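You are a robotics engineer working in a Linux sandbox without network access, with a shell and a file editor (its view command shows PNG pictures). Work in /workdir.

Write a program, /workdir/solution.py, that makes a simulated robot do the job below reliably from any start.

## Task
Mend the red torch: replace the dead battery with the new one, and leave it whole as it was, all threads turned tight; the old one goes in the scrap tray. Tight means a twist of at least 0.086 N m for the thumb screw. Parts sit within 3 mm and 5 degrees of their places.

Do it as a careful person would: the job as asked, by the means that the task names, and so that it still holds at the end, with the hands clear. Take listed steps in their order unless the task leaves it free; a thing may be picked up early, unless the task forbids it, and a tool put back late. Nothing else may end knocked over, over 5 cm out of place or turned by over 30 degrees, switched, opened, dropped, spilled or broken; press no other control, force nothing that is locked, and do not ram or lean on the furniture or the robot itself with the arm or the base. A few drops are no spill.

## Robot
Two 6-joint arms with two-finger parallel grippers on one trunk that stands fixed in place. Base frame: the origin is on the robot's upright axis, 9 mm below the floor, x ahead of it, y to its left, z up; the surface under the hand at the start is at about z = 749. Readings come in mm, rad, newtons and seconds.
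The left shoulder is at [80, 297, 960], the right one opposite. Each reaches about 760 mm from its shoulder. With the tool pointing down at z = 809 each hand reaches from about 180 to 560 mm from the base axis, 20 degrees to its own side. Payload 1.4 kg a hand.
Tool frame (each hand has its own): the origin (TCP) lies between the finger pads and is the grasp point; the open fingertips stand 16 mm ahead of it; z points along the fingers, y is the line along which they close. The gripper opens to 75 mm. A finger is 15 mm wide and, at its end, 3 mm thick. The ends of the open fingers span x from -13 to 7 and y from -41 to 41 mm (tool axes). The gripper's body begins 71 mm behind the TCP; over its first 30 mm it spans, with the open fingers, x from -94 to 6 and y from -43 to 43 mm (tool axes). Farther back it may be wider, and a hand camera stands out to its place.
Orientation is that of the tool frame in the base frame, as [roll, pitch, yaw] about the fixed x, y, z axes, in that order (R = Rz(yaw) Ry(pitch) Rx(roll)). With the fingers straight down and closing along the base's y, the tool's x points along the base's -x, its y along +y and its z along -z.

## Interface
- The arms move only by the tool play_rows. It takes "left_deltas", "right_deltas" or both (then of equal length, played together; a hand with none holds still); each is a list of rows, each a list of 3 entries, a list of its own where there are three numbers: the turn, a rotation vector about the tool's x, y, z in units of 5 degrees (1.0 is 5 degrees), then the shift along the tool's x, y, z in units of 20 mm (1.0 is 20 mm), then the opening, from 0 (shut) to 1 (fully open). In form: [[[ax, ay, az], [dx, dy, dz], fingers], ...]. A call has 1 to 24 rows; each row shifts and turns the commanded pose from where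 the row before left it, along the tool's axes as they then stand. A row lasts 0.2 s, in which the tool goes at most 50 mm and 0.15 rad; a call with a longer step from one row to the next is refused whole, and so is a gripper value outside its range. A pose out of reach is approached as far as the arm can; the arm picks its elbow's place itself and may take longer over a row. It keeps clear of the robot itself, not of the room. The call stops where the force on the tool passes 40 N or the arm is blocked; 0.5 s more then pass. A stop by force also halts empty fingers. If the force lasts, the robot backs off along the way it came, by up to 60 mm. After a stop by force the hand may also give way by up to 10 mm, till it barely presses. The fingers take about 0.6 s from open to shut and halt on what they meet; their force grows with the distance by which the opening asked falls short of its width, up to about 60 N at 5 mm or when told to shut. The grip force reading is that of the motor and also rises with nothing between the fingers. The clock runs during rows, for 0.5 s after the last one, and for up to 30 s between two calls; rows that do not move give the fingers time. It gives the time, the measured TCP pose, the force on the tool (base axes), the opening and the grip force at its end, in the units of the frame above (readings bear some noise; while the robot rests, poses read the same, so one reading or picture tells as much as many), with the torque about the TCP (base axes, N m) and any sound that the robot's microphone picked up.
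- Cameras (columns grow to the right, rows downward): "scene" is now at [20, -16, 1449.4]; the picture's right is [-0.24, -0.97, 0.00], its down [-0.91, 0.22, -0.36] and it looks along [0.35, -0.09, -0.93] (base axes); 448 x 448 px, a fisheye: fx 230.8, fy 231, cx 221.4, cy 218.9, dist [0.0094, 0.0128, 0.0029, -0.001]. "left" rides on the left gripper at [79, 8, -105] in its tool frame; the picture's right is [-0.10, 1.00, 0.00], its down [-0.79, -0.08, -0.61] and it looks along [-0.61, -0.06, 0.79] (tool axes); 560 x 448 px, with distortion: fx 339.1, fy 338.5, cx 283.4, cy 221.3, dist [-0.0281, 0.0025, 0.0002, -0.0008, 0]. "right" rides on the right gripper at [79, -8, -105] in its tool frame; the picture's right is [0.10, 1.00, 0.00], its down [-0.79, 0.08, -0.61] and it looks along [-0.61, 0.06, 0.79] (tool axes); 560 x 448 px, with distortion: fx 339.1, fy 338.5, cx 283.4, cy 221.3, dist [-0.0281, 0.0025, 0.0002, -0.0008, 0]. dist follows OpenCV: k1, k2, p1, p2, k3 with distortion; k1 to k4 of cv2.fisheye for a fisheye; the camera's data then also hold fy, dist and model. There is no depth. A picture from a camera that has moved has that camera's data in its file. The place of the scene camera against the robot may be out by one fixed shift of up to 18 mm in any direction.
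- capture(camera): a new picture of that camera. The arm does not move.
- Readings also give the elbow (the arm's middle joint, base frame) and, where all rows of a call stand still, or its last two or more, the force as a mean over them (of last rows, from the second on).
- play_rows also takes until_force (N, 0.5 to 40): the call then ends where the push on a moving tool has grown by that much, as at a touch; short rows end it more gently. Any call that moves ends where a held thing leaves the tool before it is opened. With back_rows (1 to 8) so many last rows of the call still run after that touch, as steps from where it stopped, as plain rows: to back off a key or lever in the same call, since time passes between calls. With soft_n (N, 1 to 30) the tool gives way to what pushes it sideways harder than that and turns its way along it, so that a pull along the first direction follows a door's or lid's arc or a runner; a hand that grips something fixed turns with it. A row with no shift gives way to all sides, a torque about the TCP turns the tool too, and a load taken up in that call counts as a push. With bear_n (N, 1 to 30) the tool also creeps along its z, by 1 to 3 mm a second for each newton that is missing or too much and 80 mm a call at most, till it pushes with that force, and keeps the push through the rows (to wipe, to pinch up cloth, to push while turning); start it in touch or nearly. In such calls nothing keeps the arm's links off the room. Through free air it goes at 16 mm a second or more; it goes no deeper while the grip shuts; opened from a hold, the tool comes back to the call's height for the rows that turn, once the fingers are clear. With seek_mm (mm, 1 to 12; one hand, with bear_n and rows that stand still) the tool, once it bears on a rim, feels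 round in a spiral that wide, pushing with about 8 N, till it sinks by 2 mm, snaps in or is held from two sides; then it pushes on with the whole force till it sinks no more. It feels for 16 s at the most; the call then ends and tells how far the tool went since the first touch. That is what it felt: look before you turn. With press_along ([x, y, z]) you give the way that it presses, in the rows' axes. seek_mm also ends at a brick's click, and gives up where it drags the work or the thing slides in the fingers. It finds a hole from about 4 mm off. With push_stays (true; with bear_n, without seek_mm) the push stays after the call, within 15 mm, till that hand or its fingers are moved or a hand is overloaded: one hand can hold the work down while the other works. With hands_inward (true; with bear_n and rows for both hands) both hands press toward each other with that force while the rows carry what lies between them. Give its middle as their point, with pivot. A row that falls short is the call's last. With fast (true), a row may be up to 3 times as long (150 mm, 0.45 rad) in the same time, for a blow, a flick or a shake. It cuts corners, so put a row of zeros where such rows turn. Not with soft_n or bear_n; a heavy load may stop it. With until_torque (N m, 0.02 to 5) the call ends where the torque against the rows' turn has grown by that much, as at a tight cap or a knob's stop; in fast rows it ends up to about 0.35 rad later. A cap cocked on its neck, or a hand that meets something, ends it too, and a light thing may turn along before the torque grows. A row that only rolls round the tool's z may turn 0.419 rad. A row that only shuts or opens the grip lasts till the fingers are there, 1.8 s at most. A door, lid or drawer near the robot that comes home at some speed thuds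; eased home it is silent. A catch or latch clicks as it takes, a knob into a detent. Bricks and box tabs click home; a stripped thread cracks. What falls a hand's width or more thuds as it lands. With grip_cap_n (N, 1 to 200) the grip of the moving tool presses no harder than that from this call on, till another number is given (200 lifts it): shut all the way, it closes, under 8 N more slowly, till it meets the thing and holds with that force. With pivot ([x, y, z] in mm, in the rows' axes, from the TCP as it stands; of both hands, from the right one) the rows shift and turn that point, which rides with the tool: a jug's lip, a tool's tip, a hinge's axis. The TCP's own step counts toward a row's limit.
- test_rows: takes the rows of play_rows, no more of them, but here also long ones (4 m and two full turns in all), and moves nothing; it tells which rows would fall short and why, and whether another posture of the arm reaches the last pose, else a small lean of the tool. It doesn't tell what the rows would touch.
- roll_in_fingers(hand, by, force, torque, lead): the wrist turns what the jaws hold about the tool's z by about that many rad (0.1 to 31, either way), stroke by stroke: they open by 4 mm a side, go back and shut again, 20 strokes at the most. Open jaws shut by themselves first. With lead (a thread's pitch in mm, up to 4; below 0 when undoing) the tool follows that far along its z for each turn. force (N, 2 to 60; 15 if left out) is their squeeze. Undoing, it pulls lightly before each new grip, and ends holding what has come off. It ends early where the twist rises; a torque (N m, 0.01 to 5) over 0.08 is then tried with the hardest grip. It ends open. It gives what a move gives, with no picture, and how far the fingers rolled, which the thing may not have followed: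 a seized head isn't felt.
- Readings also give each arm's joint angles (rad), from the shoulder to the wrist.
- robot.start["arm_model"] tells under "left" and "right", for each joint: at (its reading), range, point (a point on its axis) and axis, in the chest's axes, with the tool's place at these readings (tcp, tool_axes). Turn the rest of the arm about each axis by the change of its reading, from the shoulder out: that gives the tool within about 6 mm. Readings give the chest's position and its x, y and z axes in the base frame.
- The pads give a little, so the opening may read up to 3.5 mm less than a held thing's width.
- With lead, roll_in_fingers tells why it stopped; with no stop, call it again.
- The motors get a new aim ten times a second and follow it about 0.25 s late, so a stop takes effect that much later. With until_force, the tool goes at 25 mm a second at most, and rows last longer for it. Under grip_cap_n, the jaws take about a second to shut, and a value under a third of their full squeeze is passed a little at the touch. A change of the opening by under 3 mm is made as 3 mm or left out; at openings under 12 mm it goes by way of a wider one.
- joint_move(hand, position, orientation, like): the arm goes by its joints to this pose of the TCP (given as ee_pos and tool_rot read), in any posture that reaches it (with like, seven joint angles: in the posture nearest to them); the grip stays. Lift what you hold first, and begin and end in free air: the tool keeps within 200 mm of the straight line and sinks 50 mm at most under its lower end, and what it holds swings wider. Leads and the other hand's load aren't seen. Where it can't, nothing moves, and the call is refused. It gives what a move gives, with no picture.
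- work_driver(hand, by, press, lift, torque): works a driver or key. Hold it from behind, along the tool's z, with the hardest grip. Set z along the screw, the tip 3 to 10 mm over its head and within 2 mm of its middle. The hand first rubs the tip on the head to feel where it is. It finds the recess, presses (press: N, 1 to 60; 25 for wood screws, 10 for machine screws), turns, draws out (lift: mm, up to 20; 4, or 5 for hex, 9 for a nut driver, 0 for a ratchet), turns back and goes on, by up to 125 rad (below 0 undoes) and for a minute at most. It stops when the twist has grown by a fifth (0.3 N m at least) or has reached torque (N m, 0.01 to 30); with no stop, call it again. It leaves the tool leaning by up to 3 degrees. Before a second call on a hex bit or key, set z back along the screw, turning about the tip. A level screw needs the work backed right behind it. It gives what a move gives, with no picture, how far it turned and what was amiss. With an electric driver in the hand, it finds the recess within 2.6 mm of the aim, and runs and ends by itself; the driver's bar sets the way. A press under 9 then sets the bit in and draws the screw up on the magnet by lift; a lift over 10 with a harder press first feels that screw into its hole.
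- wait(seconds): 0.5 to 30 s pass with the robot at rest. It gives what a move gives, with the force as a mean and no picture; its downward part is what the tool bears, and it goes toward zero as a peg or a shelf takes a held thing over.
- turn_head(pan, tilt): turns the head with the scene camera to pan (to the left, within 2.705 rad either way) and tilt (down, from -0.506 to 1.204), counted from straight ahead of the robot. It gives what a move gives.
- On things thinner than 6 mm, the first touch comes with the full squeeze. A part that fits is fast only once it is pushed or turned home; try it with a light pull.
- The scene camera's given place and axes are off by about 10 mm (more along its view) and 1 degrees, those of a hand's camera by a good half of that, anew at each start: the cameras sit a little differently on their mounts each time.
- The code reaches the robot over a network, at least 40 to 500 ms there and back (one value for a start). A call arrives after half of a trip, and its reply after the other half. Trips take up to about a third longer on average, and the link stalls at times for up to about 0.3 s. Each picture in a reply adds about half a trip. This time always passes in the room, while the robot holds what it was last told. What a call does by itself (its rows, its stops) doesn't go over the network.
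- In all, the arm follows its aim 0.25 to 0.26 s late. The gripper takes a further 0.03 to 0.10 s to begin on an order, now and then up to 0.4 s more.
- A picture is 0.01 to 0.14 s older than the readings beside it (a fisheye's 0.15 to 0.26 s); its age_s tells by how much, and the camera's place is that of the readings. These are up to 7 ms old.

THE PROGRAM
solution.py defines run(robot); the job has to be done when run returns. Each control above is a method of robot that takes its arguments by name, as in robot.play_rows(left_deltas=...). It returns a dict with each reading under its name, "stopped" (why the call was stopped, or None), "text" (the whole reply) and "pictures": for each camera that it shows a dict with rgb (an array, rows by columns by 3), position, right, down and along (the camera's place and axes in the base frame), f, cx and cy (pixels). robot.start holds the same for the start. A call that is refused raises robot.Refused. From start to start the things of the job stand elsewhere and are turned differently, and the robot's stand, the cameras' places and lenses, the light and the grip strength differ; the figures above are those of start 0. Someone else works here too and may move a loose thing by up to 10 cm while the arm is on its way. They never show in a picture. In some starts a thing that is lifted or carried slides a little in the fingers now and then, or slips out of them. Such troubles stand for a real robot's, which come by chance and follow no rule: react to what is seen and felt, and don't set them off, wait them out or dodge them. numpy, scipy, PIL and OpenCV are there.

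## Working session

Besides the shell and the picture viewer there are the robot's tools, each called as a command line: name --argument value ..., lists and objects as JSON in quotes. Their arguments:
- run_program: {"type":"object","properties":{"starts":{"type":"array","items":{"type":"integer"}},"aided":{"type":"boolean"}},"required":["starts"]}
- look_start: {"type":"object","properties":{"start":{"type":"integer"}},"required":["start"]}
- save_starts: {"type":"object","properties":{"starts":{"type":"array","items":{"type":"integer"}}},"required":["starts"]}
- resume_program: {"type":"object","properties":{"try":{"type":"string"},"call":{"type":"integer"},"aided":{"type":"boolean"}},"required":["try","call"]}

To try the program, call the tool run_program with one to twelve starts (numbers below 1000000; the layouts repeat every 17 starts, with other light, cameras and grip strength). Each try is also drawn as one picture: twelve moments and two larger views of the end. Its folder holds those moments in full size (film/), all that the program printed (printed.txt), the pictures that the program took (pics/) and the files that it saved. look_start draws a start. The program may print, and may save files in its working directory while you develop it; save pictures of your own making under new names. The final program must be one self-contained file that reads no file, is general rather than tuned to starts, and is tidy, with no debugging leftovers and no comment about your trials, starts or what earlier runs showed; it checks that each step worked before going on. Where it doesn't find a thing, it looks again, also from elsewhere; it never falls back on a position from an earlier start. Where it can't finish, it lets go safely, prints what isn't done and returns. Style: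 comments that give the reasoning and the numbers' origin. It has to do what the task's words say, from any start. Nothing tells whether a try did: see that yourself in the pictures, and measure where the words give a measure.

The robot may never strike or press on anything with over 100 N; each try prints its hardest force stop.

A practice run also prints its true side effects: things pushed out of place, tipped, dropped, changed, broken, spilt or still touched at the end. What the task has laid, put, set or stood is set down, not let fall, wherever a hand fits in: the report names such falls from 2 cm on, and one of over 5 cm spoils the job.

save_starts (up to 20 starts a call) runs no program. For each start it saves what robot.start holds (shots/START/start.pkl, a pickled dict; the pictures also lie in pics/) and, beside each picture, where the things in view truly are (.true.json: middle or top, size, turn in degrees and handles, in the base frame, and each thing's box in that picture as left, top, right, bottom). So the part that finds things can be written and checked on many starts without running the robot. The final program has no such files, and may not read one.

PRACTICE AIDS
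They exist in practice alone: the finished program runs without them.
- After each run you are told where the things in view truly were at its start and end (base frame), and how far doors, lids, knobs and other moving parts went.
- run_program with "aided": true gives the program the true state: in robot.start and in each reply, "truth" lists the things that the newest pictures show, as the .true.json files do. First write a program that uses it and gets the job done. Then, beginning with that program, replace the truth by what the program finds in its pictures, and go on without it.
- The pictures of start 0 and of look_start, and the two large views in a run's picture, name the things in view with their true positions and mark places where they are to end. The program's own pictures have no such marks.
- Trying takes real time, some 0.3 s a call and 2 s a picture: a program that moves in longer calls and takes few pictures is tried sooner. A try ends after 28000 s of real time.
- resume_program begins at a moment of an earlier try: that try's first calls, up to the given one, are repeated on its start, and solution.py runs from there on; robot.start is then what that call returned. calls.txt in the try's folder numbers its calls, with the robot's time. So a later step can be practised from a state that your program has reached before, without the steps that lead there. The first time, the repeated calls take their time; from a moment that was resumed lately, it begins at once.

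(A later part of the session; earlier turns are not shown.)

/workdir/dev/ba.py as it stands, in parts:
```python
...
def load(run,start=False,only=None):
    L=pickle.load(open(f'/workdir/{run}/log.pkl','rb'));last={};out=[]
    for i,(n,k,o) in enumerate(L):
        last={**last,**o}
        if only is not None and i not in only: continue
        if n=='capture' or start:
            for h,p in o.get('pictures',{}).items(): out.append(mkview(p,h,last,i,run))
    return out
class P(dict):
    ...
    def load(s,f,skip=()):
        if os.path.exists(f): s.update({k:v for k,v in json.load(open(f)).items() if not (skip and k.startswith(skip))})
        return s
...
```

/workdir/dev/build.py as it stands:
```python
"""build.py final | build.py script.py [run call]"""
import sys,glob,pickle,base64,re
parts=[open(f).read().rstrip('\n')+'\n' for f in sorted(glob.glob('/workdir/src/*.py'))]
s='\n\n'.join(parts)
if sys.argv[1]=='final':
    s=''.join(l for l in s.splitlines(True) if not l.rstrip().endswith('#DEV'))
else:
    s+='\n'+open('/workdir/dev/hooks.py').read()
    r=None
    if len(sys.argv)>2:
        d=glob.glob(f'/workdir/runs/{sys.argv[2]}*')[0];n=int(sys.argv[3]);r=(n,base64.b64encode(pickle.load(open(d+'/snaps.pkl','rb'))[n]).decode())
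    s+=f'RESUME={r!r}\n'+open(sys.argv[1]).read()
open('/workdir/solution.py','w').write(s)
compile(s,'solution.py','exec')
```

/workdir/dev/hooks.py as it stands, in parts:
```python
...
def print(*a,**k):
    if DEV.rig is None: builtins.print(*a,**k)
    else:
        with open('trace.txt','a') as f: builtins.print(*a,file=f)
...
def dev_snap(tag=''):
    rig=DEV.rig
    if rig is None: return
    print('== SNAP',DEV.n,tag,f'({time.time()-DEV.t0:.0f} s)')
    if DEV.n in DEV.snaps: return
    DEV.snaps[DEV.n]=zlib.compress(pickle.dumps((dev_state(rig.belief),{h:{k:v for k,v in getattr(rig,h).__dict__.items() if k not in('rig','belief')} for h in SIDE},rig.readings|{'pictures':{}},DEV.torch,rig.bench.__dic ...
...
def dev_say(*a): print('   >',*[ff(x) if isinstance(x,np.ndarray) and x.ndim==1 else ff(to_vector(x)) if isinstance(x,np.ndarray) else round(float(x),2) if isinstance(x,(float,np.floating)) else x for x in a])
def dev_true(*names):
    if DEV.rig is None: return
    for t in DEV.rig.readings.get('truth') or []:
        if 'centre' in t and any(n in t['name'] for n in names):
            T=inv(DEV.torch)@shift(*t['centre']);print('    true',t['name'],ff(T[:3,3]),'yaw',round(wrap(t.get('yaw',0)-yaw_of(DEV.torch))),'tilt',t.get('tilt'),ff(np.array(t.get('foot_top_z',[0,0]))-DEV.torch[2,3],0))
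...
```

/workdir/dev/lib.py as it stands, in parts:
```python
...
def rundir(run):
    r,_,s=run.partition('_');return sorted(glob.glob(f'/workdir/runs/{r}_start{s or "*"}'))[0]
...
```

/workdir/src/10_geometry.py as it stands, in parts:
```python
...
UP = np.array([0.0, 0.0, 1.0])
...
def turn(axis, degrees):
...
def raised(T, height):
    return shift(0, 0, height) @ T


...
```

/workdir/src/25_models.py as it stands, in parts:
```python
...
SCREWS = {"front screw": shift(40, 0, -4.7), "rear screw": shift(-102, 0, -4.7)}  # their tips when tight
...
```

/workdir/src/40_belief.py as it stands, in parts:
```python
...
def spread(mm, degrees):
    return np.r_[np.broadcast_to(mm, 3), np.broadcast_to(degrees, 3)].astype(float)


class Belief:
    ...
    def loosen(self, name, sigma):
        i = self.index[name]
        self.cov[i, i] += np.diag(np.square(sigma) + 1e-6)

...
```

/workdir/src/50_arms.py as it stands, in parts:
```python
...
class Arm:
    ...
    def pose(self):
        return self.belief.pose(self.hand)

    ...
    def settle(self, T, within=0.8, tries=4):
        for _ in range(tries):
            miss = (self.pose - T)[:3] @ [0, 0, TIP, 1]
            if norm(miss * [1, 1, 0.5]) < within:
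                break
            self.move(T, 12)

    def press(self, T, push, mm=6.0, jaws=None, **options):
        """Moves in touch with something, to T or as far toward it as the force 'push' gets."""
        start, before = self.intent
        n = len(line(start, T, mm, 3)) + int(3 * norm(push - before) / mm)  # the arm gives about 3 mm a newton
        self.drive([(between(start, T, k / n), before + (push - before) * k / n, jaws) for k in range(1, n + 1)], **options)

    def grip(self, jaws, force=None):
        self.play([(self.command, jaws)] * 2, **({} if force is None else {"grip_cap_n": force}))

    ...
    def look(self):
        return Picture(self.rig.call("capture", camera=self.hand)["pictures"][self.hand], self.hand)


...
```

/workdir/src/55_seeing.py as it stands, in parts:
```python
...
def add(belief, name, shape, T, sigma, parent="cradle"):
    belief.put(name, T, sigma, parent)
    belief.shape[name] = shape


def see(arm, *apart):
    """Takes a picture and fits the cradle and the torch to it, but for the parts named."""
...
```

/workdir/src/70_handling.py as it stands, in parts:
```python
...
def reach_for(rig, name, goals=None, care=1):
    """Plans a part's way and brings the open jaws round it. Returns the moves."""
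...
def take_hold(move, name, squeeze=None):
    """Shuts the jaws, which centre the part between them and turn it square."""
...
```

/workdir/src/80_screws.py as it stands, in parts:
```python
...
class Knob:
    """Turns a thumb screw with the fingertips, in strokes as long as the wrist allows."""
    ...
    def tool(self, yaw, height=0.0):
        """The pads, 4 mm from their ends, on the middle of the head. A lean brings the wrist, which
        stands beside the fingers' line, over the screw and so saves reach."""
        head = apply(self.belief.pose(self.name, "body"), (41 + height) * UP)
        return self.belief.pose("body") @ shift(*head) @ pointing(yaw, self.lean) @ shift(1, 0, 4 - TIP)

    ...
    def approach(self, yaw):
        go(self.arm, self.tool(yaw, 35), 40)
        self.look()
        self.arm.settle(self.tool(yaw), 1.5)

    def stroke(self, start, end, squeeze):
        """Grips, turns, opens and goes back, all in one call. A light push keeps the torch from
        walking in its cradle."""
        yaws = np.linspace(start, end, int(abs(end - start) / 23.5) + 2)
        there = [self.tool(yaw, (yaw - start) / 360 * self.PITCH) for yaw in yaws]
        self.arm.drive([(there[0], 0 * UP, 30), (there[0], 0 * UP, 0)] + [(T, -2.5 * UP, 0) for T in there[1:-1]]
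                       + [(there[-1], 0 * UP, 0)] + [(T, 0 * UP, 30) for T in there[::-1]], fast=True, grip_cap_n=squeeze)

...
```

```bash
cd /workdir/dev && python3 -c "
from lib import *
for run in ('031_0','031_2','031_10','033_10','034_10'):
  L=pickle.load(open(rundir(run)+'/log.pkl','rb'))
  names=set()
  last={}
  print(run)
  for n,k,o in L:
    for t in o.get('truth') or []:
      names.add(t['name'])
      if 'screw' in t['name'] and 'centre' in t:
        key=(tuple(t['centre']),t.get('yaw'))
        if last.get(t['name'])!=key and run in('031_10','033_10','034_10'): print(o.get('n'),t['name'],t['centre'],t.get('yaw'),t.get('tilt'),t.get('foot_top_z'))
        last[t['name']]=key
  print(names)
" | cut -c1-400; ls ../pics | head; ls ../old
```

```text
031_0
{'brown mailer', 'brown mailer tuck flap', 'brown mailer right inner wall', 'thumb screw', 'case cover', 'leaflet', 'brown mailer lid', 'brown mailer front wall', 'grip clip', 'side lamp', 'dead battery', 'torch body', 'scrap tray', 'new battery', 'brown mailer right back ear', 'battery keeper', 'brown mailer left back ear', 'brown mailer right lid wing', 'brown mailer left lid wing', 'brown maile
031_2
{'brown mailer right front ear', 'brown mailer tuck flap', 'brown mailer right inner wall', 'thumb screw', 'case cover', 'leaflet', 'brown mailer lid', 'brown mailer front wall', 'brown mailer right outer wall', 'brown mailer left outer wall', 'grip clip', 'side lamp', 'dead battery', 'torch body', 'scrap tray', 'new battery', 'battery keeper', 'brown mailer left back ear', 'brown mailer right lid
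031_10
None thumb screw [426.0, 13.0, 799.0] -84.0 0 [776.0, 821.0]
5 thumb screw [441.0, -128.0, 799.0] -84.0 0 [776.0, 821.0]
6 thumb screw [426.0, 13.0, 799.0] -84.0 0 [776.0, 821.0]
6 thumb screw [441.0, -128.0, 799.0] -84.0 0 [776.0, 821.0]
7 thumb screw [426.0, 13.0, 799.0] -84.0 0 [776.0, 821.0]
7 thumb screw [441.0, -128.0, 799.0] -84.0 0 [776.0, 821.0]
8 thumb screw [426.0, 13.0, 799.0] -84.0 0 [776.0, 821.0]
8 thumb screw [441.0, -128.0, 799.0] -84.0 0 [776.0, 821.0]
9 thumb screw [426.0, 13.0, 799.0] -84.0 0 [776.0, 821.0]
9 thumb screw [441.0, -128.0, 799.0] -84.0 0 [776.0, 821.0]
10 thumb screw [426.0, 13.0, 799.0] -84.0 0 [776.0, 821.0]
10 thumb screw [441.0, -128.0, 799.0] -84.0 0 [776.0, 821.0]
11 thumb screw [426.0, 13.0, 799.0] -84.0 0 [776.0, 821.0]
11 thumb screw [441.0, -128.0, 799.0] -84.0 0 [776.0, 821.0]
12 thumb screw [426.0, 13.0, 799.0] -84.0 0 [776.0, 821.0]
12 thumb screw [441.0, -128.0, 799.0] -84.0 0 [776.0, 821.0]
13 thumb screw [426.0, 13.0, 799.0] -84.0 0 [776.0, 821.0]
13 thumb screw [441.0, -128.0, 799.0] -84.0 0 [776.0, 821.0]
14 thumb screw [426.0, 13.0, 799.0] -84.0 0 [776.0, 821.0]
14 thumb screw [441.0, -128.0, 799.0] -84.0 0 [776.0, 821.0]
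15 thumb screw [426.0, 13.0, 799.0] -84.0 0 [776.0, 821.0]
15 thumb screw [441.0, -128.0, 799.0] -84.0 0 [776.0, 821.0]
16 thumb screw [426.0, 13.0, 799.0] -84.0 0 [776.0, 821.0]
16 thumb screw [441.0, -128.0, 799.0] -84.0 0 [776.0, 821.0]
17 thumb screw [426.0, 13.0, 799.0] -84.0 0 [776.0, 821.0]
17 thumb screw [441.0, -128.0, 799.0] -84.0 0 [776.0, 821.0]
18 thumb screw [426.0, 13.0, 799.0] -84.0 0 [776.0, 821.0]
18 thumb screw [441.0, -128.0, 799.0] -84.0 0 [776.0, 821.0]
19 thumb screw [426.0, 13.0, 799.0] -84.0 0 [776.0, 821.0]
19 thumb screw [441.0, -128.0, 799.0] -84.0 0 [776.0, 821.0]
20 thumb screw [426.0, 13.0, 799.0] -84.0 0 [776.0, 821.0]
20 thumb screw [441.0, -128.0, 799.0] -84.0 0 [776.0, 821.0]
21 thumb screw [426.0, 13.0, 799.0] -84.0 0 [776.0, 821.0]
21 thumb screw [441.0, -128.0, 799.0] -84.0 0 [776.0, 821.0]
22 thumb screw [426.0, 13.0, 799.0] -84.0 0 [776.0, 821.0]
22 thumb screw [441.0, -128.0, 799.0] -84.0 0 [776.0, 821.0]
23 thumb screw [426.0, 13.0, 799.0] -84.0 0 [776.0, 821.0]
23 thumb screw [441.0, -128.0, 799.0] -84.0 0 [776.0, 821.0]
24 thumb screw [426.0, 13.0, 799.0] -84.0 0 [776.0, 821.0]
24 thumb screw [441.0, -128.0, 799.0] -84.0 0 [776.0, 821.0]
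25 thumb screw [426.0, 13.0, 799.0] -84.0 0 [776.0, 821.0]
25 thumb screw [441.0, -128.0, 799.0] 139.0 0 [777.0, 822.0]
26 thumb screw [426.0, 13.0, 799.0] -84.0 0 [776.0, 821.0]
26 thumb screw [441.0, -128.0, 800.0] -6.0 0 [777.0, 822.0]
27 thumb screw [426.0, 13.0, 799.0] -84.0 0 [776.0, 821.0]
27 thumb screw [441.0, -128.0, 800.0] -6.0 0 [777.0, 822.0]
28 thumb screw [426.0, 13.0, 799.0] -84.0 0 [776.0, 821.0]
28 thumb screw [440.0, -128.0, 800.0] -141.0 0 [778.0, 823.0]
29 thumb screw [426.0, 13.0, 799.0] -84.0 0 [776.0, 821.0]
29 thumb screw [440.0, -129.0, 801.0] 85.0 0 [778.0, 823.0]
30 thumb screw [426.0, 13.0, 799.0] -84.0 0 [776.0, 821.0]
30 thumb screw [440.0, -129.0, 801.0] 85.0 0 [778.0, 823.0]
31 thumb screw [426.0, 13.0, 799.0] -84.0 0 [776.0, 821.0]
31 thumb screw [440.0, -129.0, 801.0] -51.0 0 [779.0, 824.0]
32 thumb screw [426.0, 13.0, 799.0] -84.0 0 [776.0, 821.0]
32 thumb screw [440.0, -129.0, 802.0] 171.0 0 [779.0, 824.0]
33 thumb screw [426.0, 13.0, 799.0] -84.0 0 [776.0, 821.0]
33 thumb screw [440.0, -129.0, 802.0] 171.0 0 [779.0, 824.0]
34 thumb screw [426.0, 13.0, 799.0] -84.0 0 [776.0, 821.0]
34 thumb screw [440.0, -128.0, 802.0] 171.0 0 [779.0, 824.0]
35 thumb screw [426.0, 13.0, 799.0] -84.0 0 [776.0, 822.0]
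35 thumb screw [440.0, -129.0, 802.0] 171.0 0 [779.0, 824.0]
36 thumb screw [426.0, 12.0, 799.0] -84.0 0 [776.0, 821.0]
36 thumb screw [440.0, -129.0, 802.0] 171.0 0 [779.0, 824.0]
37 thumb screw [426.0, 12.0, 799.0] -84.0 0 [776.0, 821.0]
37 thumb screw [440.0, -129.0, 802.0] 171.0 0 [779.0, 824.0]
38 thumb screw [426.0, 13.0, 799.0] -84.0 0 [776.0, 821.0]
38 thumb screw [440.0, -129.0, 802.0] 26.0 0 [779.0, 824.0]
39 thumb screw [426.0, 13.0, 799.0] -84.0 0 [776.0, 821.0]
39 thumb screw [440.0, -129.0, 802.0] 26.0 0 [779.0, 824.0]
40 thumb screw [426.0, 12.0, 799.0] -84.0 1 [776.0, 822.0]
40 thumb screw [440.0, -129.0, 803.0] 26.0 1 [781.0, 826.0]
41 thumb screw [426.0, 12.0, 799.0] -84.0 0 [776.0, 821.0]
41 thumb screw [440.0, -129.0, 802.0] 26.0 0 [779.0, 824.0]
42 thumb screw [426.0, 12.0, 799.0] -84.0 0 [776.0, 821.0]
42 thumb screw [440.0, -129.0, 802.0] 26.0 0 [779.0, 824.0]
43 thumb screw [426.0, 12.0, 799.0] -84.0 0 [776.0, 821.0]
43 thumb screw [440.0, -129.0, 802.0] -111.0 0 [780.0, 825.0]
44 thumb screw [426.0, 12.0, 799.0] -84.0 0 [776.0, 821.0]
44 thumb screw [440.0, -129.0, 802.0] -111.0 0 [780.0, 825.0]
45 thumb screw [426.0, 12.0, 799.0] -84.0 0 [776.0, 821.0]
45 thumb screw [440.0, -129.0, 802.0] -111.0 0 [780.0, 825.0]
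46 thumb screw [426.0, 12.0, 799.0] -84.0 0 [776.0, 821.0]
46 thumb screw [440.0, -129.0, 802.0] -111.0 0 [780.0, 825.0]
47 thumb screw [426.0, 12.0, 799.0] -84.0 0 [776.0, 821.0]
47 thumb screw [440.0, -129.0, 802.0] -111.0 0 [780.0, 825.0]
48 thumb screw [426.0, 12.0, 799.0] -84.0 0 [776.0, 821.0]
48 thumb screw [440.0, -129.0, 802.0] -111.0 0 [780.0, 825.0]
49 thumb screw [426.0, 12.0, 799.0] -84.0 0 [776.0, 821.0]
49 thumb screw [440.0, -129.0, 802.0] -111.0 0 [780.0, 825.0]
50 thumb screw [426.0, 12.0, 799.0] -84.0 0 [776.0, 822.0]
50 thumb screw [440.0, -129.0, 803.0] -111.0 0 [781.0, 826.0]
51 thumb screw [426.0, 12.0, 799.0] -84.0 0 [776.0, 821.0]
51 thumb screw [440.0, -130.0, 802.0] -111.0 0 [780.0, 825.0]
52 thumb screw [426.0, 12.0, 799.0] -84.0 0 [776.0, 821.0]
52 thumb screw [440.0, -130.0, 802.0] -111.0 0 [780.0, 825.0]
53 thumb screw [426.0, 12.0, 799.0] -84.0 0 [776.0, 821.0]
53 thumb screw [441.0, -130.0, 802.0] 109.0 0 [780.0, 825.0]
54 thumb screw [426.0, 12.0, 799.0] -84.0 0 [776.0, 821.0]
54 thumb screw [441.0, -130.0, 802.0] 109.0 0 [780.0, 825.0]
55 thumb screw [426.0, 12.0, 799.0] -84.0 0 [776.0, 821.0]
55 thumb screw [441.0, -130.0, 802.0] 109.0 0 [780.0, 825.0]
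56 thumb screw [426.0, 12.0, 799.0] -84.0 0 [776.0, 821.0]
56 thumb screw [441.0, -130.0, 802.0] 109.0 0 [780.0, 825.0]
57 thumb screw [426.0, 12.0, 799.0] -84.0 0 [776.0, 821.0]
57 thumb screw [440.0, -129.0, 802.0] 109.0 0 [780.0, 825.0]
58 thumb screw [426.0, 12.0, 799.0] -84.0 0 [776.0, 821.0]
58 thumb screw [440.0, -130.0, 811.0] 109.0 0 [789.0, 834.0]
59 thumb screw [426.0, 11.0, 799.0] -84.0 0 [776.0, 821.0]
59 thumb screw [440.0, -130.0, 802.0] 109.0 0 [780.0, 825.0]
60 thumb screw [426.0, 11.0, 799.0] -84.0 0 [776.0, 821.0]
60 thumb screw [440.0, -130.0, 802.0] 109.0 0 [780.0, 825.0]
61 thumb screw [426.0, 11.0, 799.0] -84.0 0 [776.0, 821.0]
61 thumb screw [440.0, -130.0, 802.0] 109.0 0 [780.0, 825.0]
62 thumb screw [426.0, 11.0, 799.0] -84.0 0 [776.0, 821.0]
62 thumb screw [440.0, -130.0, 802.0] 109.0 0 [780.0, 825.0]
63 thumb screw [426.0, 11.0, 799.0] -84.0 0 [776.0, 821.0]
63 thumb screw [440.0, -130.0, 802.0] 109.0 0 [780.0, 825.0]
64 thumb screw [426.0, 11.0, 799.0] -84.0 0 [776.0, 821.0]
64 thumb screw [440.0, -130.0, 802.0] 109.0 0 [780.0, 825.0]
65 thumb screw [426.0, 11.0, 799.0] -84.0 0 [776.0, 821.0]
65 thumb screw [440.0, -130.0, 802.0] 109.0 0 [780.0, 825.0]
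66 thumb screw [426.0, 11.0, 799.0] -84.0 0 [776.0, 821.0]
66 thumb screw [440.0, -130.0, 802.0] 109.0 0 [780.0, 825.0]
67 thumb screw [426.0, 11.0, 799.0] -84.0 0 [776.0, 821.0]
67 thumb screw [440.0, -130.0, 802.0] 109.0 0 [780.0, 825.0]
68 thumb screw [426.0, 12.0, 799.0] 130.0 0 [777.0, 822.0]
68 thumb screw [441.0, -129.0, 802.0] 109.0 0 [780.0, 825.0]
69 thumb screw [426.0, 12.0, 800.0] -13.0 0 [777.0, 822.0]
69 thumb screw [441.0, -129.0, 802.0] 109.0 0 [780.0, 825.0]
70 thumb screw [426.0, 12.0, 800.0] -13.0 0 [777.0, 822.0]
70 thumb screw [441.0, -129.0, 802.0] 109.0 0 [780.0, 825.0]
71 thumb screw [426.0, 12.0, 800.0] -153.0 0 [778.0, 823.0]
71 thumb screw [441.0, -129.0, 802.0] 109.0 0 [780.0, 825.0]
72 thumb screw [426.0, 12.0, 801.0] 62.0 0 [778.0, 823.0]
72 thumb screw [441.0, -129.0, 802.0] 109.0 0 [780.0, 825.0]
73 thumb screw [426.0, 12.0, 801.0] 62.0 0 [778.0, 823.0]
73 thumb screw [441.0, -129.0, 802.0] 109.0 0 [780.0, 825.0]
74 thumb screw [426.0, 12.0, 801.0] -78.0 0 [779.0, 824.0]
74 thumb screw [441.0, -129.0, 802.0] 109.0 0 [780.0, 825.0]
75 thumb screw [426.0, 12.0, 801.0] 142.0 0 [779.0, 824.0]
75 thumb screw [441.0, -129.0, 802.0] 109.0 0 [780.0, 825.0]
76 thumb screw [426.0, 12.0, 801.0] 142.0 0 [779.0, 824.0]
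76 thumb screw [441.0, -129.0, 802.0] 109.0 0 [780.0, 825.0]
77 thumb screw [426.0, 12.0, 801.0] 142.0 0 [779.0, 824.0]
77 thumb screw [441.0, -129.0, 802.0] 109.0 0 [780.0, 825.0]
78 thumb screw [426.0, 12.0, 801.0] 142.0 0 [779.0, 824.0]
78 thumb screw [441.0, -129.0, 802.0] 109.0 0 [780.0, 825.0]
79 thumb screw [426.0, 12.0, 801.0] 142.0 0 [779.0, 824.0]
79 thumb screw [441.0, -129.0, 802.0] 109.0 0 [780.0, 825.0]
80 thumb screw [425.0, 12.0, 805.0] 143.0 1 [782.0, 828.0]
80 thumb screw [440.0, -129.0, 803.0] 109.0 1 [780.0, 826.0]
81 thumb screw [425.0, 13.0, 801.0] 143.0 0 [779.0, 824.0]
81 thumb screw [440.0, -128.0, 802.0] 109.0 0 [780.0, 825.0]
82 thumb screw [425.0, 13.0, 801.0] 143.0 0 [779.0, 824.0]
82 thumb screw [440.0, -128.0, 802.0] 109.0 0 [780.0, 825.0]
83 thumb screw [425.0, 13.0, 802.0] 4.0 0 [779.0, 824.0]
83 thumb screw [440.0, -128.0, 802.0] 109.0 0 [780.0, 825.0]
84 thumb screw [425.0, 13.0, 802.0] 4.0 0 [779.0, 824.0]
84 thumb screw [440.0, -128.0, 802.0] 109.0 0 [780.0, 825.0]
85 thumb screw [425.0, 13.0, 802.0] 4.0 0 [779.0, 824.0]
85 thumb screw [440.0, -128.0, 802.0] 109.0 0 [780.0, 825.0]
86 thumb screw [425.0, 13.0, 802.0] 4.0 0 [779.0, 824.0]
86 thumb screw [440.0, -128.0, 802.0] 109.0 0 [780.0, 825.0]
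87 thumb screw [425.0, 13.0, 802.0] 4.0 0 [779.0, 824.0]
87 thumb screw [440.0, -128.0, 802.0] 109.0 0 [780.0, 825.0]
88 thumb screw [425.0, 12.0, 806.0] 5.0 1 [783.0, 828.0]
88 thumb screw [440.0, -129.0, 803.0] 109.0 1 [780.0, 826.0]
89 thumb screw [425.0, 13.0, 802.0] 5.0 0 [779.0, 824.0]
89 thumb screw [440.0, -128.0, 802.0] 109.0 0 [780.0, 825.0]
90 thumb screw [425.0, 13.0, 802.0] 5.0 0 [779.0, 824.0]
90 thumb screw [440.0, -128.0, 802.0] 109.0 0 [780.0, 825.0]
91 thumb screw [425.0, 13.0, 802.0] -138.0 0 [780.0, 825.0]
91 thumb screw [440.0, -128.0, 802.0] 109.0 0 [780.0, 825.0]
92 thumb screw [425.0, 13.0, 802.0] -138.0 0 [780.0, 825.0]
92 thumb screw [440.0, -128.0, 802.0] 109.0 0 [780.0, 825.0]
93 thumb screw [425.0, 13.0, 802.0] -138.0 0 [780.0, 825.0]
93 thumb screw [440.0, -128.0, 802.0] 109.0 0 [780.0, 825.0]
94 thumb screw [425.0, 13.0, 802.0] -138.0 0 [780.0, 825.0]
94 thumb screw [440.0, -128.0, 802.0] 109.0 0 [780.0, 825.0]
95 thumb screw [426.0, 13.0, 802.0] -138.0 0 [780.0, 825.0]
95 thumb screw [440.0, -128.0, 802.0] 109.0 0 [780.0, 825.0]
96 thumb screw [425.0, 12.0, 806.0] -138.0 1 [783.0, 829.0]
96 thumb screw [440.0, -129.0, 803.0] 109.0 1 [780.0, 826.0]
97 thumb screw [425.0, 13.0, 802.0] -138.0 0 [780.0, 825.0]
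97 thumb screw [440.0, -128.0, 802.0] 109.0 0 [780.0, 825.0]
98 thumb screw [425.0, 13.0, 802.0] -138.0 0 [780.0, 825.0]
98 thumb screw [440.0, -128.0, 802.0] 109.0 0 [780.0, 825.0]
99 thumb screw [425.0, 13.0, 802.0] 64.0 0 [780.0, 825.0]
99 thumb screw [440.0, -128.0, 802.0] 109.0 0 [780.0, 825.0]
100 thumb screw [425.0, 13.0, 802.0] 64.0 0 [780.0, 825.0]
100 thumb screw [440.0, -128.0, 802.0] 109.0 0 [780.0, 825.0]
101 thumb screw [425.0, 13.0, 802.0] 64.0 0 [780.0, 825.0]
101 thumb screw [440.0, -128.0, 802.0] 109.0 0 [780.0, 825.0]
102 thumb screw [425.0, 13.0, 803.0] 62.0 0 [780.0, 825.0]
102 thumb screw [440.0, -128.0, 802.0] 109.0 0 [780.0, 825.0]
103 thumb screw [424.0, 12.0, 810.0] 63.0 0 [787.0, 832.0]
103 thumb screw [440.0, -128.0, 802.0] 109.0 0 [780.0, 825.0]
104 thumb screw [425.0, 13.0, 802.0] 57.0 0 [780.0, 825.0]
104 thumb screw [441.0, -128.0, 802.0] 109.0 0 [780.0, 825.0]
105 thumb screw [425.0, 13.0, 802.0] 57.0 0 [780.0, 825.0]
105 thumb screw [441.0, -128.0, 802.0] 109.0 0 [780.0, 825.0]
106 thumb screw [425.0, 13.0, 802.0] 57.0 0 [780.0, 825.0]
106 thumb screw [441.0, -128.0, 802.0] 109.0 0 [780.0, 825.0]
107 thumb screw [425.0, 13.0, 802.0] 57.0 0 [780.0, 825.0]
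107 thumb screw [441.0, -128.0, 802.0] 109.0 0 [780.0, 825.0]
108 thumb screw [425.0, 13.0, 802.0] 57.0 0 [780.0, 825.0]
108 thumb screw [441.0, -128.0, 802.0] 109.0 0 [780.0, 825.0]
109 thumb screw [425.0, 13.0, 802.0] 57.0 0 [780.0, 825.0]
109 thumb screw [441.0, -128.0, 802.0] 109.0 0 [780.0, 825.0]
110 thumb screw [425.0, 13.0, 802.0] 57.0 0 [780.0, 825.0]
110 thumb screw [441.0, -128.0, 802.0] 109.0 0 [780.0, 825.0]
111 thumb screw [425.0, 13.0, 802.0] 57.0 0 [780.0, 825.0]
111 thumb screw [441.0, -128.0, 802.0] 109.0 0 [780.0, 825.0]
112 thumb screw [425.0, 13.0, 802.0] 57.0 0 [780.0, 825.0]
112 thumb screw [441.0, -128.0, 802.0] 109.0 0 [780.0, 825.0]
113 thumb screw [425.0, 13.0, 802.0] 57.0 0 [780.0, 825.0]
113 thumb screw [441.0, -128.0, 802.0] 109.0 0 [780.0, 825.0]
114 thumb screw [425.0, 13.0, 802.0] 57.0 0 [780.0, 825.0]
114 thumb screw [441.0, -128.0, 802.0] 109.0 0 [780.0, 825.0]
115 thumb screw [425.0, 13.0, 802.0] 57.0 0 [780.0, 825.0]
115 thumb screw [441.0, -128.0, 802.0] 109.0 0 [780.0, 825.0]
116 thumb screw [425.0, 13.0, 802.0] 57.0 0 [780.0, 825.0]
116 thumb screw [441.0, -128.0, 802.0] 109.0 0 [780.0, 825.0]
117 thumb screw [421.0, 11.0, 836.0] 56.0 2 [814.0, 859.0]
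117 thumb screw [435.0, -131.0, 838.0] 109.0 2 [815.0, 861.0]
118 thumb screw [421.0, 11.0, 837.0] 56.0 2 [814.0, 859.0]
118 thumb screw [435.0, -131.0, 838.0] 109.0 2 [815.0, 861.0]
119 thumb screw [419.0, 9.0, 844.0] 56.0 1 [821.0, 867.0]
119 thumb screw [433.0, -132.0, 846.0] 109.0 1 [824.0, 869.0]
120 thumb screw [324.0, 155.0, 822.0] 57.0 3 [799.0, 845.0]
120 thumb screw [339.0, 14.0, 824.0] 109.0 3 [801.0, 847.0]
{'brown mailer right outer wall', 'brown mailer right front ear', 'brown mailer', 'brown mailer right lid wing', 'brown mailer right back ear', 'brown mailer lid', 'grip clip', 'brown mailer right inner wall', 'thumb screw', 'case cover', 'torch body', 'brown mailer back wall', 'scrap tray', 'brown mailer right wall top', 'leaflet', 'brown mailer front wall', 'new battery'}
033_10
None thumb screw [425.0, 13.0, 802.0] 57.0 0 [780.0, 825.0]
106 thumb screw [425.0, 13.0, 802.0] 58.0 0 [780.0, 825.0]
110 thumb screw [426.0, 13.0, 802.0] 58.0 0 [780.0, 825.0]
111 thumb screw [425.0, 13.0, 804.0] 59.0 1 [782.0, 827.0]
112 thumb screw [426.0, 13.0, 803.0] 59.0 1 [780.0, 825.0]
113 thumb screw [425.0, 13.0, 802.0] 59.0 0 [780.0, 825.0]
114 thumb screw [425.0, 13.0, 802.0] -89.0 0 [780.0, 825.0]
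118 thumb screw [425.0, 13.0, 811.0] -89.0 0 [789.0, 834.0]
119 thumb screw [425.0, 13.0, 802.0] -91.0 0 [780.0, 825.0]
125 thumb screw [441.0, -128.0, 802.0] 109.0 0 [780.0, 825.0]
126 thumb screw [425.0, 13.0, 802.0] -91.0 0 [780.0, 825.0]
126 thumb screw [441.0, -128.0, 802.0] 109.0 0 [780.0, 825.0]
127 thumb screw [425.0, 13.0, 802.0] -91.0 0 [780.0, 825.0]
127 thumb screw [441.0, -128.0, 802.0] 109.0 0 [780.0, 825.0]
128 thumb screw [425.0, 13.0, 802.0] -91.0 0 [780.0, 825.0]
128 thumb screw [441.0, -128.0, 802.0] 109.0 0 [780.0, 825.0]
129 thumb screw [425.0, 13.0, 802.0] -91.0 0 [780.0, 825.0]
129 thumb screw [440.0, -128.0, 802.0] 109.0 0 [780.0, 825.0]
130 thumb screw [425.0, 13.0, 803.0] -91.0 0 [780.0, 825.0]
130 thumb screw [440.0, -128.0, 803.0] 109.0 0 [780.0, 825.0]
131 thumb screw [425.0, 13.0, 803.0] -91.0 1 [780.0, 826.0]
131 thumb screw [440.0, -128.0, 803.0] 109.0 1 [780.0, 825.0]
132 thumb screw [425.0, 13.0, 803.0] -91.0 1 [780.0, 826.0]
132 thumb screw [439.0, -128.0, 803.0] 109.0 1 [780.0, 826.0]
133 thumb screw [424.0, 13.0, 803.0] -91.0 2 [780.0, 826.0]
133 thumb screw [439.0, -129.0, 803.0] 109.0 2 [780.0, 826.0]
134 thumb screw [424.0, 13.0, 803.0] -91.0 2 [780.0, 826.0]
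134 thumb screw [439.0, -129.0, 803.0] 109.0 2 [780.0, 826.0]
135 thumb screw [424.0, 12.0, 804.0] -91.0 2 [782.0, 827.0]
135 thumb screw [439.0, -129.0, 805.0] 109.0 2 [782.0, 827.0]
136 thumb screw [424.0, 12.0, 806.0] -91.0 2 [783.0, 829.0]
136 thumb screw [438.0, -129.0, 807.0] 109.0 2 [784.0, 829.0]
137 thumb screw [423.0, 11.0, 809.0] -91.0 2 [786.0, 832.0]
137 thumb screw [437.0, -130.0, 810.0] 109.0 2 [787.0, 833.0]
138 thumb screw [420.0, 9.0, 812.0] -91.0 1 [790.0, 835.0]
138 thumb screw [434.0, -132.0, 814.0] 109.0 1 [791.0, 837.0]
139 thumb screw [419.0, 9.0, 818.0] -91.0 1 [795.0, 840.0]
139 thumb screw [434.0, -132.0, 820.0] 109.0 1 [797.0, 842.0]
140 thumb screw [420.0, 10.0, 826.0] -91.0 1 [803.0, 849.0]
140 thumb screw [435.0, -131.0, 828.0] 109.0 1 [805.0, 850.0]
141 thumb screw [420.0, 10.0, 826.0] -91.0 1 [803.0, 849.0]
141 thumb screw [435.0, -131.0, 828.0] 109.0 1 [805.0, 850.0]
{'brown mailer right outer wall', 'brown mailer right front ear', 'brown mailer right lid wing', 'brown mailer', 'brown mailer right back ear', 'grip clip', 'brown mailer right inner wall', 'thumb screw', 'case cover', 'torch body', 'brown mailer back wall', 'scrap tray', 'brown mailer right wall top', 'leaflet', 'brown mailer front wall', 'new battery'}
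034_10
None thumb screw [425.0, 13.0, 802.0] -91.0 0 [780.0, 825.0]
None thumb screw [440.0, -128.0, 802.0] 109.0 0 [780.0, 825.0]
130 thumb screw [425.0, 13.0, 802.0] -91.0 0 [780.0, 825.0]
130 thumb screw [440.0, -128.0, 802.0] 109.0 0 [780.0, 825.0]
131 thumb screw [425.0, 13.0, 802.0] -91.0 0 [780.0, 825.0]
131 thumb screw [440.0, -128.0, 802.0] 109.0 0 [780.0, 825.0]
132 thumb screw [425.0, 13.0, 802.0] -91.0 0 [780.0, 825.0]
132 thumb screw [440.0, -128.0, 802.0] 109.0 0 [780.0, 825.0]
133 thumb screw [425.0, 13.0, 802.0] -91.0 0 [780.0, 825.0]
133 thumb screw [440.0, -128.0, 802.0] 109.0 0 [780.0, 825.0]
134 thumb screw [425.0, 13.0, 802.0] -91.0 0 [780.0, 825.0]
134 thumb screw [440.0, -128.0, 802.0] 109.0 0 [780.0, 825.0]
135 thumb screw [425.0, 13.0, 802.0] -91.0 0 [780.0, 825.0]
135 thumb screw [440.0, -128.0, 802.0] 109.0 0 [780.0, 825.0]
136 thumb screw [425.0, 13.0, 802.0] -91.0 0 [780.0, 825.0]
136 thumb screw [440.0, -128.0, 802.0] 109.0 0 [780.0, 825.0]
137 thumb screw [425.0, 13.0, 802.0] -91.0 0 [780.0, 825.0]
137 thumb screw [440.0, -128.0, 802.0] 109.0 0 [780.0, 825.0]
138 thumb screw [425.0, 13.0, 802.0] -91.0 0 [780.0, 825.0]
138 thumb screw [440.0, -128.0, 802.0] 109.0 0 [780.0, 825.0]
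139 thumb screw [426.0, 11.0, 802.0] -91.0 0 [780.0, 825.0]
139 thumb screw [441.0, -130.0, 809.0] 110.0 1 [787.0, 832.0]
140 thumb screw [426.0, 12.0, 802.0] -91.0 0 [780.0, 825.0]
140 thumb screw [441.0, -129.0, 802.0] 108.0 0 [780.0, 825.0]
141 thumb screw [426.0, 12.0, 802.0] -91.0 0 [780.0, 825.0]
141 thumb screw [441.0, -129.0, 802.0] 108.0 0 [780.0, 825.0]
142 thumb screw [426.0, 12.0, 802.0] -91.0 0 [780.0, 825.0]
142 thumb screw [441.0, -129.0, 802.0] 108.0 0 [780.0, 825.0]
143 thumb screw [426.0, 12.0, 802.0] -91.0 0 [780.0, 825.0]
143 thumb screw [441.0, -129.0, 802.0] 108.0 0 [780.0, 825.0]
144 thumb screw [426.0, 12.0, 802.0] -91.0 0 [780.0, 825.0]
144 thumb screw [441.0, -129.0, 802.0] 108.0 0 [780.0, 825.0]
145 thumb screw [426.0, 12.0, 802.0] -91.0 0 [780.0, 825.0]
145 thumb screw [441.0, -129.0, 802.0] 108.0 0 [780.0, 825.0]
146 thumb screw [426.0, 12.0, 802.0] -91.0 0 [780.0, 825.0]
146 thumb screw [441.0, -129.0, 802.0] 108.0 0 [780.0, 825.0]
147 thumb screw [426.0, 12.0, 802.0] -91.0 0 [780.0, 825.0]
147 thumb screw [441.0, -129.0, 802.0] 108.0 0 [780.0, 825.0]
148 thumb screw [426.0, 12.0, 802.0] -91.0 0 [780.0, 825.0]
148 thumb screw [441.0, -129.0, 802.0] 108.0 0 [780.0, 825.0]
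149 thumb screw [426.0, 12.0, 802.0] -91.0 0 [780.0, 825.0]
149 thumb screw [441.0, -129.0, 802.0] 108.0 0 [780.0, 825.0]
150 thumb screw [426.0, 12.0, 802.0] -91.0 0 [780.0, 825.0]
150 thumb screw [441.0, -129.0, 802.0] 108.0 0 [780.0, 825.0]
151 thumb screw [425.0, 12.0, 803.0] -91.0 0 [780.0, 826.0]
151 thumb screw [441.0, -129.0, 802.0] 108.0 0 [780.0, 825.0]
152 thumb screw [426.0, 12.0, 802.0] -91.0 0 [780.0, 825.0]
152 thumb screw [441.0, -129.0, 802.0] 108.0 0 [780.0, 825.0]
153 thumb screw [426.0, 12.0, 802.0] -91.0 0 [780.0, 825.0]
153 thumb screw [441.0, -129.0, 802.0] 108.0 0 [780.0, 825.0]
154 thumb screw [426.0, 12.0, 802.0] -91.0 0 [780.0, 825.0]
154 thumb screw [441.0, -129.0, 802.0] 108.0 0 [780.0, 825.0]
155 thumb screw [426.0, 12.0, 802.0] -91.0 0 [780.0, 825.0]
155 thumb screw [441.0, -129.0, 802.0] 108.0 0 [780.0, 825.0]
156 thumb screw [426.0, 12.0, 802.0] -91.0 0 [780.0, 825.0]
156 thumb screw [441.0, -129.0, 802.0] 108.0 0 [780.0, 825.0]
157 thumb screw [426.0, 12.0, 802.0] -91.0 0 [780.0, 825.0]
157 thumb screw [441.0, -129.0, 802.0] 108.0 0 [780.0, 825.0]
158 thumb screw [426.0, 12.0, 802.0] -91.0 0 [780.0, 825.0]
158 thumb screw [441.0, -129.0, 802.0] 108.0 0 [780.0, 825.0]
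159 thumb screw [426.0, 12.0, 802.0] -91.0 0 [780.0, 825.0]
159 thumb screw [441.0, -129.0, 802.0] 108.0 0 [780.0, 825.0]
160 thumb screw [426.0, 12.0, 802.0] -91.0 0 [780.0, 825.0]
160 thumb screw [441.0, -129.0, 802.0] 108.0 0 [780.0, 825.0]
161 thumb screw [426.0, 12.0, 802.0] -91.0 0 [780.0, 825.0]
161 thumb screw [441.0, -129.0, 802.0] 108.0 0 [780.0, 825.0]
162 thumb screw [426.0, 12.0, 802.0] -91.0 0 [780.0, 825.0]
162 thumb screw [441.0, -129.0, 802.0] 108.0 0 [780.0, 825.0]
163 thumb screw [426.0, 12.0, 802.0] -91.0 0 [780.0, 825.0]
163 thumb screw [441.0, -129.0, 802.0] 108.0 0 [780.0, 825.0]
164 thumb screw [425.0, 12.0, 803.0] -91.0 0 [780.0, 825.0]
164 thumb screw [441.0, -129.0, 802.0] 108.0 0 [780.0, 825.0]
165 thumb screw [427.0, 12.0, 803.0] -91.0 1 [780.0, 826.0]
165 thumb screw [442.0, -129.0, 803.0] 108.0 1 [780.0, 826.0]
166 thumb screw [425.0, 12.0, 804.0] -91.0 1 [781.0, 826.0]
166 thumb screw [441.0, -129.0, 802.0] 108.0 1 [780.0, 825.0]
167 thumb screw [427.0, 12.0, 803.0] -91.0 1 [780.0, 826.0]
167 thumb screw [442.0, -129.0, 803.0] 108.0 1 [780.0, 826.0]
168 thumb screw [425.0, 12.0, 804.0] -91.0 1 [782.0, 827.0]
168 thumb screw [441.0, -129.0, 802.0] 108.0 1 [780.0, 825.0]
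169 thumb screw [426.0, 12.0, 803.0] -91.0 1 [780.0, 825.0]
169 thumb screw [442.0, -129.0, 803.0] 108.0 1 [780.0, 826.0]
170 thumb screw [425.0, 11.0, 804.0] -90.0 1 [782.0, 827.0]
170 thumb screw [441.0, -130.0, 802.0] 108.0 1 [780.0, 825.0]
171 thumb screw [426.0, 12.0, 802.0] -91.0 0 [780.0, 825.0]
171 thumb screw [441.0, -129.0, 802.0] 108.0 0 [780.0, 825.0]
172 thumb screw [425.0, 11.0, 806.0] -91.0 1 [783.0, 828.0]
172 thumb screw [441.0, -130.0, 803.0] 108.0 1 [780.0, 826.0]
173 thumb screw [425.0, 11.0, 806.0] -91.0 1 [783.0, 828.0]
173 thumb screw [441.0, -130.0, 803.0] 108.0 1 [780.0, 826.0]
174 thumb screw [424.0, 11.0, 809.0] -90.0 2 [786.0, 832.0]
174 thumb screw [441.0, -130.0, 804.0] 109.0 2 [781.0, 827.0]
175 thumb screw [424.0, 11.0, 809.0] -90.0 2 [786.0, 832.0]
175 thumb screw [441.0, -130.0, 804.0] 109.0 2 [781.0, 827.0]
{'brown mailer right outer wall', 'brown mailer', 'brown mailer tuck flap', 'brown mailer right back ear', 'brown mailer lid', 'brown mailer right lid wing', 'grip clip', 'brown mailer right inner wall', 'thumb screw', 'case cover', 'brown mailer left back ear', 'torch body', 'brown mailer back wall', 'brown mailer left front ear', 'scrap tray', 'leaflet', 'brown mailer front wall', 'new battery'}
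hooks1.py
src1
```

```bash
cd /workdir && cat > dev/x.py <<'EOF'
def drop(k):
    arm=k.arm;b=k.belief
    k.approach(k.low);k.stroke(k.low,k.high,20)
    arm.settle(k.tool(k.low),1);arm.grip(0,15);k.look()
    z0=b.pose(arm.hand,'body')[2,3];start=arm.pose
    arm.press(raised(start,10)@turn('z',-12),0*UP)
    b.loosen('body',spread([1,1,3],[1,2,.5]));see(arm)
    dev_say('visual rise',b.pose(arm.hand,'body')[2,3]-z0);dev_true('screw')
    arm.press(raised(start,4)@turn('z',-24),0*UP)
    arm.grip(30);dev_true('screw')
    b.loosen('body',spread([1,1,3],[1,2,.5]));see(arm)
def main(rig,b,L,R):
    for n in list(SCREWS)[::-1]: drop(Knob(rig,n))
    dev_snap('a')
    move = reach_for(rig, "cover")[0]
    arm = move.arm
    take_hold(move, "cover");dev_snap('b')
    T=arm.pose
    for h in (8,12,16,20,25,30): arm.press(raised(T, h), 0 * UP, 4);dev_true('body','cover')
    arm.look()
EOF
python3 dev/build.py dev/x.py 034_start10 153
```

```text
(no output)
```

resume_program --try "runs/034_start10" --call 153 --aided true

```text
start 10: the program ran to its end; ended at 440 s after 41 calls; force stops 0; side effects: wt cover is still touched; picture: runs/035_start10/film.png
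truly, at the start (base frame, mm): new battery middle [633.0, -301.0, 755.0], turned -145.0 degrees; case cover middle [451.0, -87.0, 800.0], turned -84.0 degrees; grip clip middle [495.0, -46.0, 784.0], turned -84.0 degrees; thumb screw middle [426.0, 13.0, 799.0], turned -84.0 degrees; scrap tray top [333.0, -297.0, 744.0], turned -84.0 degrees; scrap tray middle [333.0, -297.0, 753.0], turned -84.0 degrees; brown mailer right outer wall middle [311.0, 355.0, 742.0], turned to -0.0 degrees (shut 90.0, open 0.0); brown mailer middle [299.0, 469.0, 742.0], turned -84.0 degrees; brown mailer right wall top middle [314.0, 320.0, 742.0], turned to -0.0 degrees (shut 90.0, open 0.0); brown mailer right front ear middle [228.0, 359.0, 742.0], turned to -0.0 degrees (shut 90.0, open 0.0); brown mailer right back ear middle [391.0, 376.0, 742.0], turned to 0.0 degrees (shut 90.0, open 0.0); brown mailer front wall middle [217.0, 460.0, 742.0], turned to 0.0 degrees (shut 90.0, open 0.0); brown mailer right inner wall middle [318.0, 286.0, 742.0], turned to -0.0 degrees (shut 90.0, open 0.0); brown mailer back wall middle [382.0, 478.0, 742.0], turned to -0.0 degrees (shut 90.0, open 0.0); brown mailer right lid wing middle [472.0, 392.0, 742.0], turned to 0.0 degrees (shut 90.0, open 0.0); brown mailer lid middle [462.0, 486.0, 742.0], turned to -0.0 degrees (shut 90.0, open 0.0)
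truly, at the end (base frame, mm): case cover middle [447.0, -89.0, 819.0], turned -84.0 degrees; grip clip middle [490.0, -49.0, 801.0], turned -84.0 degrees; thumb screw middle [421.0, 10.0, 818.0], turned -91.0 degrees; thumb screw middle [436.0, -131.0, 819.0], turned -31.0 degrees; scrap tray top [333.0, -297.0, 744.0], turned -84.0 degrees; torch body middle [447.0, -90.0, 794.0], turned -84.0 degrees; scrap tray middle [333.0, -297.0, 753.0], turned -84.0 degrees; brown mailer right inner wall middle [318.0, 286.0, 742.0], turned to -0.0 degrees (shut 90.0, open 0.0); brown mailer right wall top middle [314.0, 320.0, 742.0], turned to -0.0 degrees (shut 90.0, open 0.0); brown mailer right outer wall middle [311.0, 355.0, 742.0], turned to -0.0 degrees (shut 90.0, open 0.0); leaflet middle [694.0, 6.0, 873.0], turned -89.0 degrees; brown mailer right back ear middle [391.0, 376.0, 742.0], turned to 0.0 degrees (shut 90.0, open 0.0); brown mailer right front ear middle [228.0, 359.0, 742.0], turned to -0.0 degrees (shut 90.0, open 0.0); brown mailer right lid wing middle [472.0, 392.0, 742.0], turned to 0.0 degrees (shut 90.0, open 0.0); brown mailer middle [299.0, 469.0, 742.0], turned -84.0 degrees; brown mailer back wall middle [382.0, 478.0, 742.0], turned to -0.0 degrees (shut 90.0, open 0.0)
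truly, parts that move: brown mailer right outer wall turns from 90 (shut) to 0 (open) degrees: -0 at the start, -0 to -0 on the way, -0 at the end; brown mailer right wall top turns from 90 (shut) to 0 (open) degrees: -0 at the start, -0 to -0 on the way, -0 at the end; brown mailer right front ear turns from 90 (shut) to 0 (open) degrees: -0 at the start, -0 to -0 on the way, -0 at the end; brown mailer right back ear turns from 90 (shut) to 0 (open) degrees: 0 at the start, 0 to 0 on the way, 0 at the end; brown mailer front wall turns from 90 (shut) to 0 (open) degrees: 0 at the start, 0 to 0 on the way, 0 at the end; brown mailer right inner wall turns from 90 (shut) to 0 (open) degrees: -0 at the start, -0 to -0 on the way, -0 at the end; brown mailer back wall turns from 90 (shut) to 0 (open) degrees: -0 at the start, -0 to -0 on the way, -0 at the end; brown mailer right lid wing turns from 90 (shut) to 0 (open) degrees: 0 at the start, 0 to 0 on the way, 0 at the end
```

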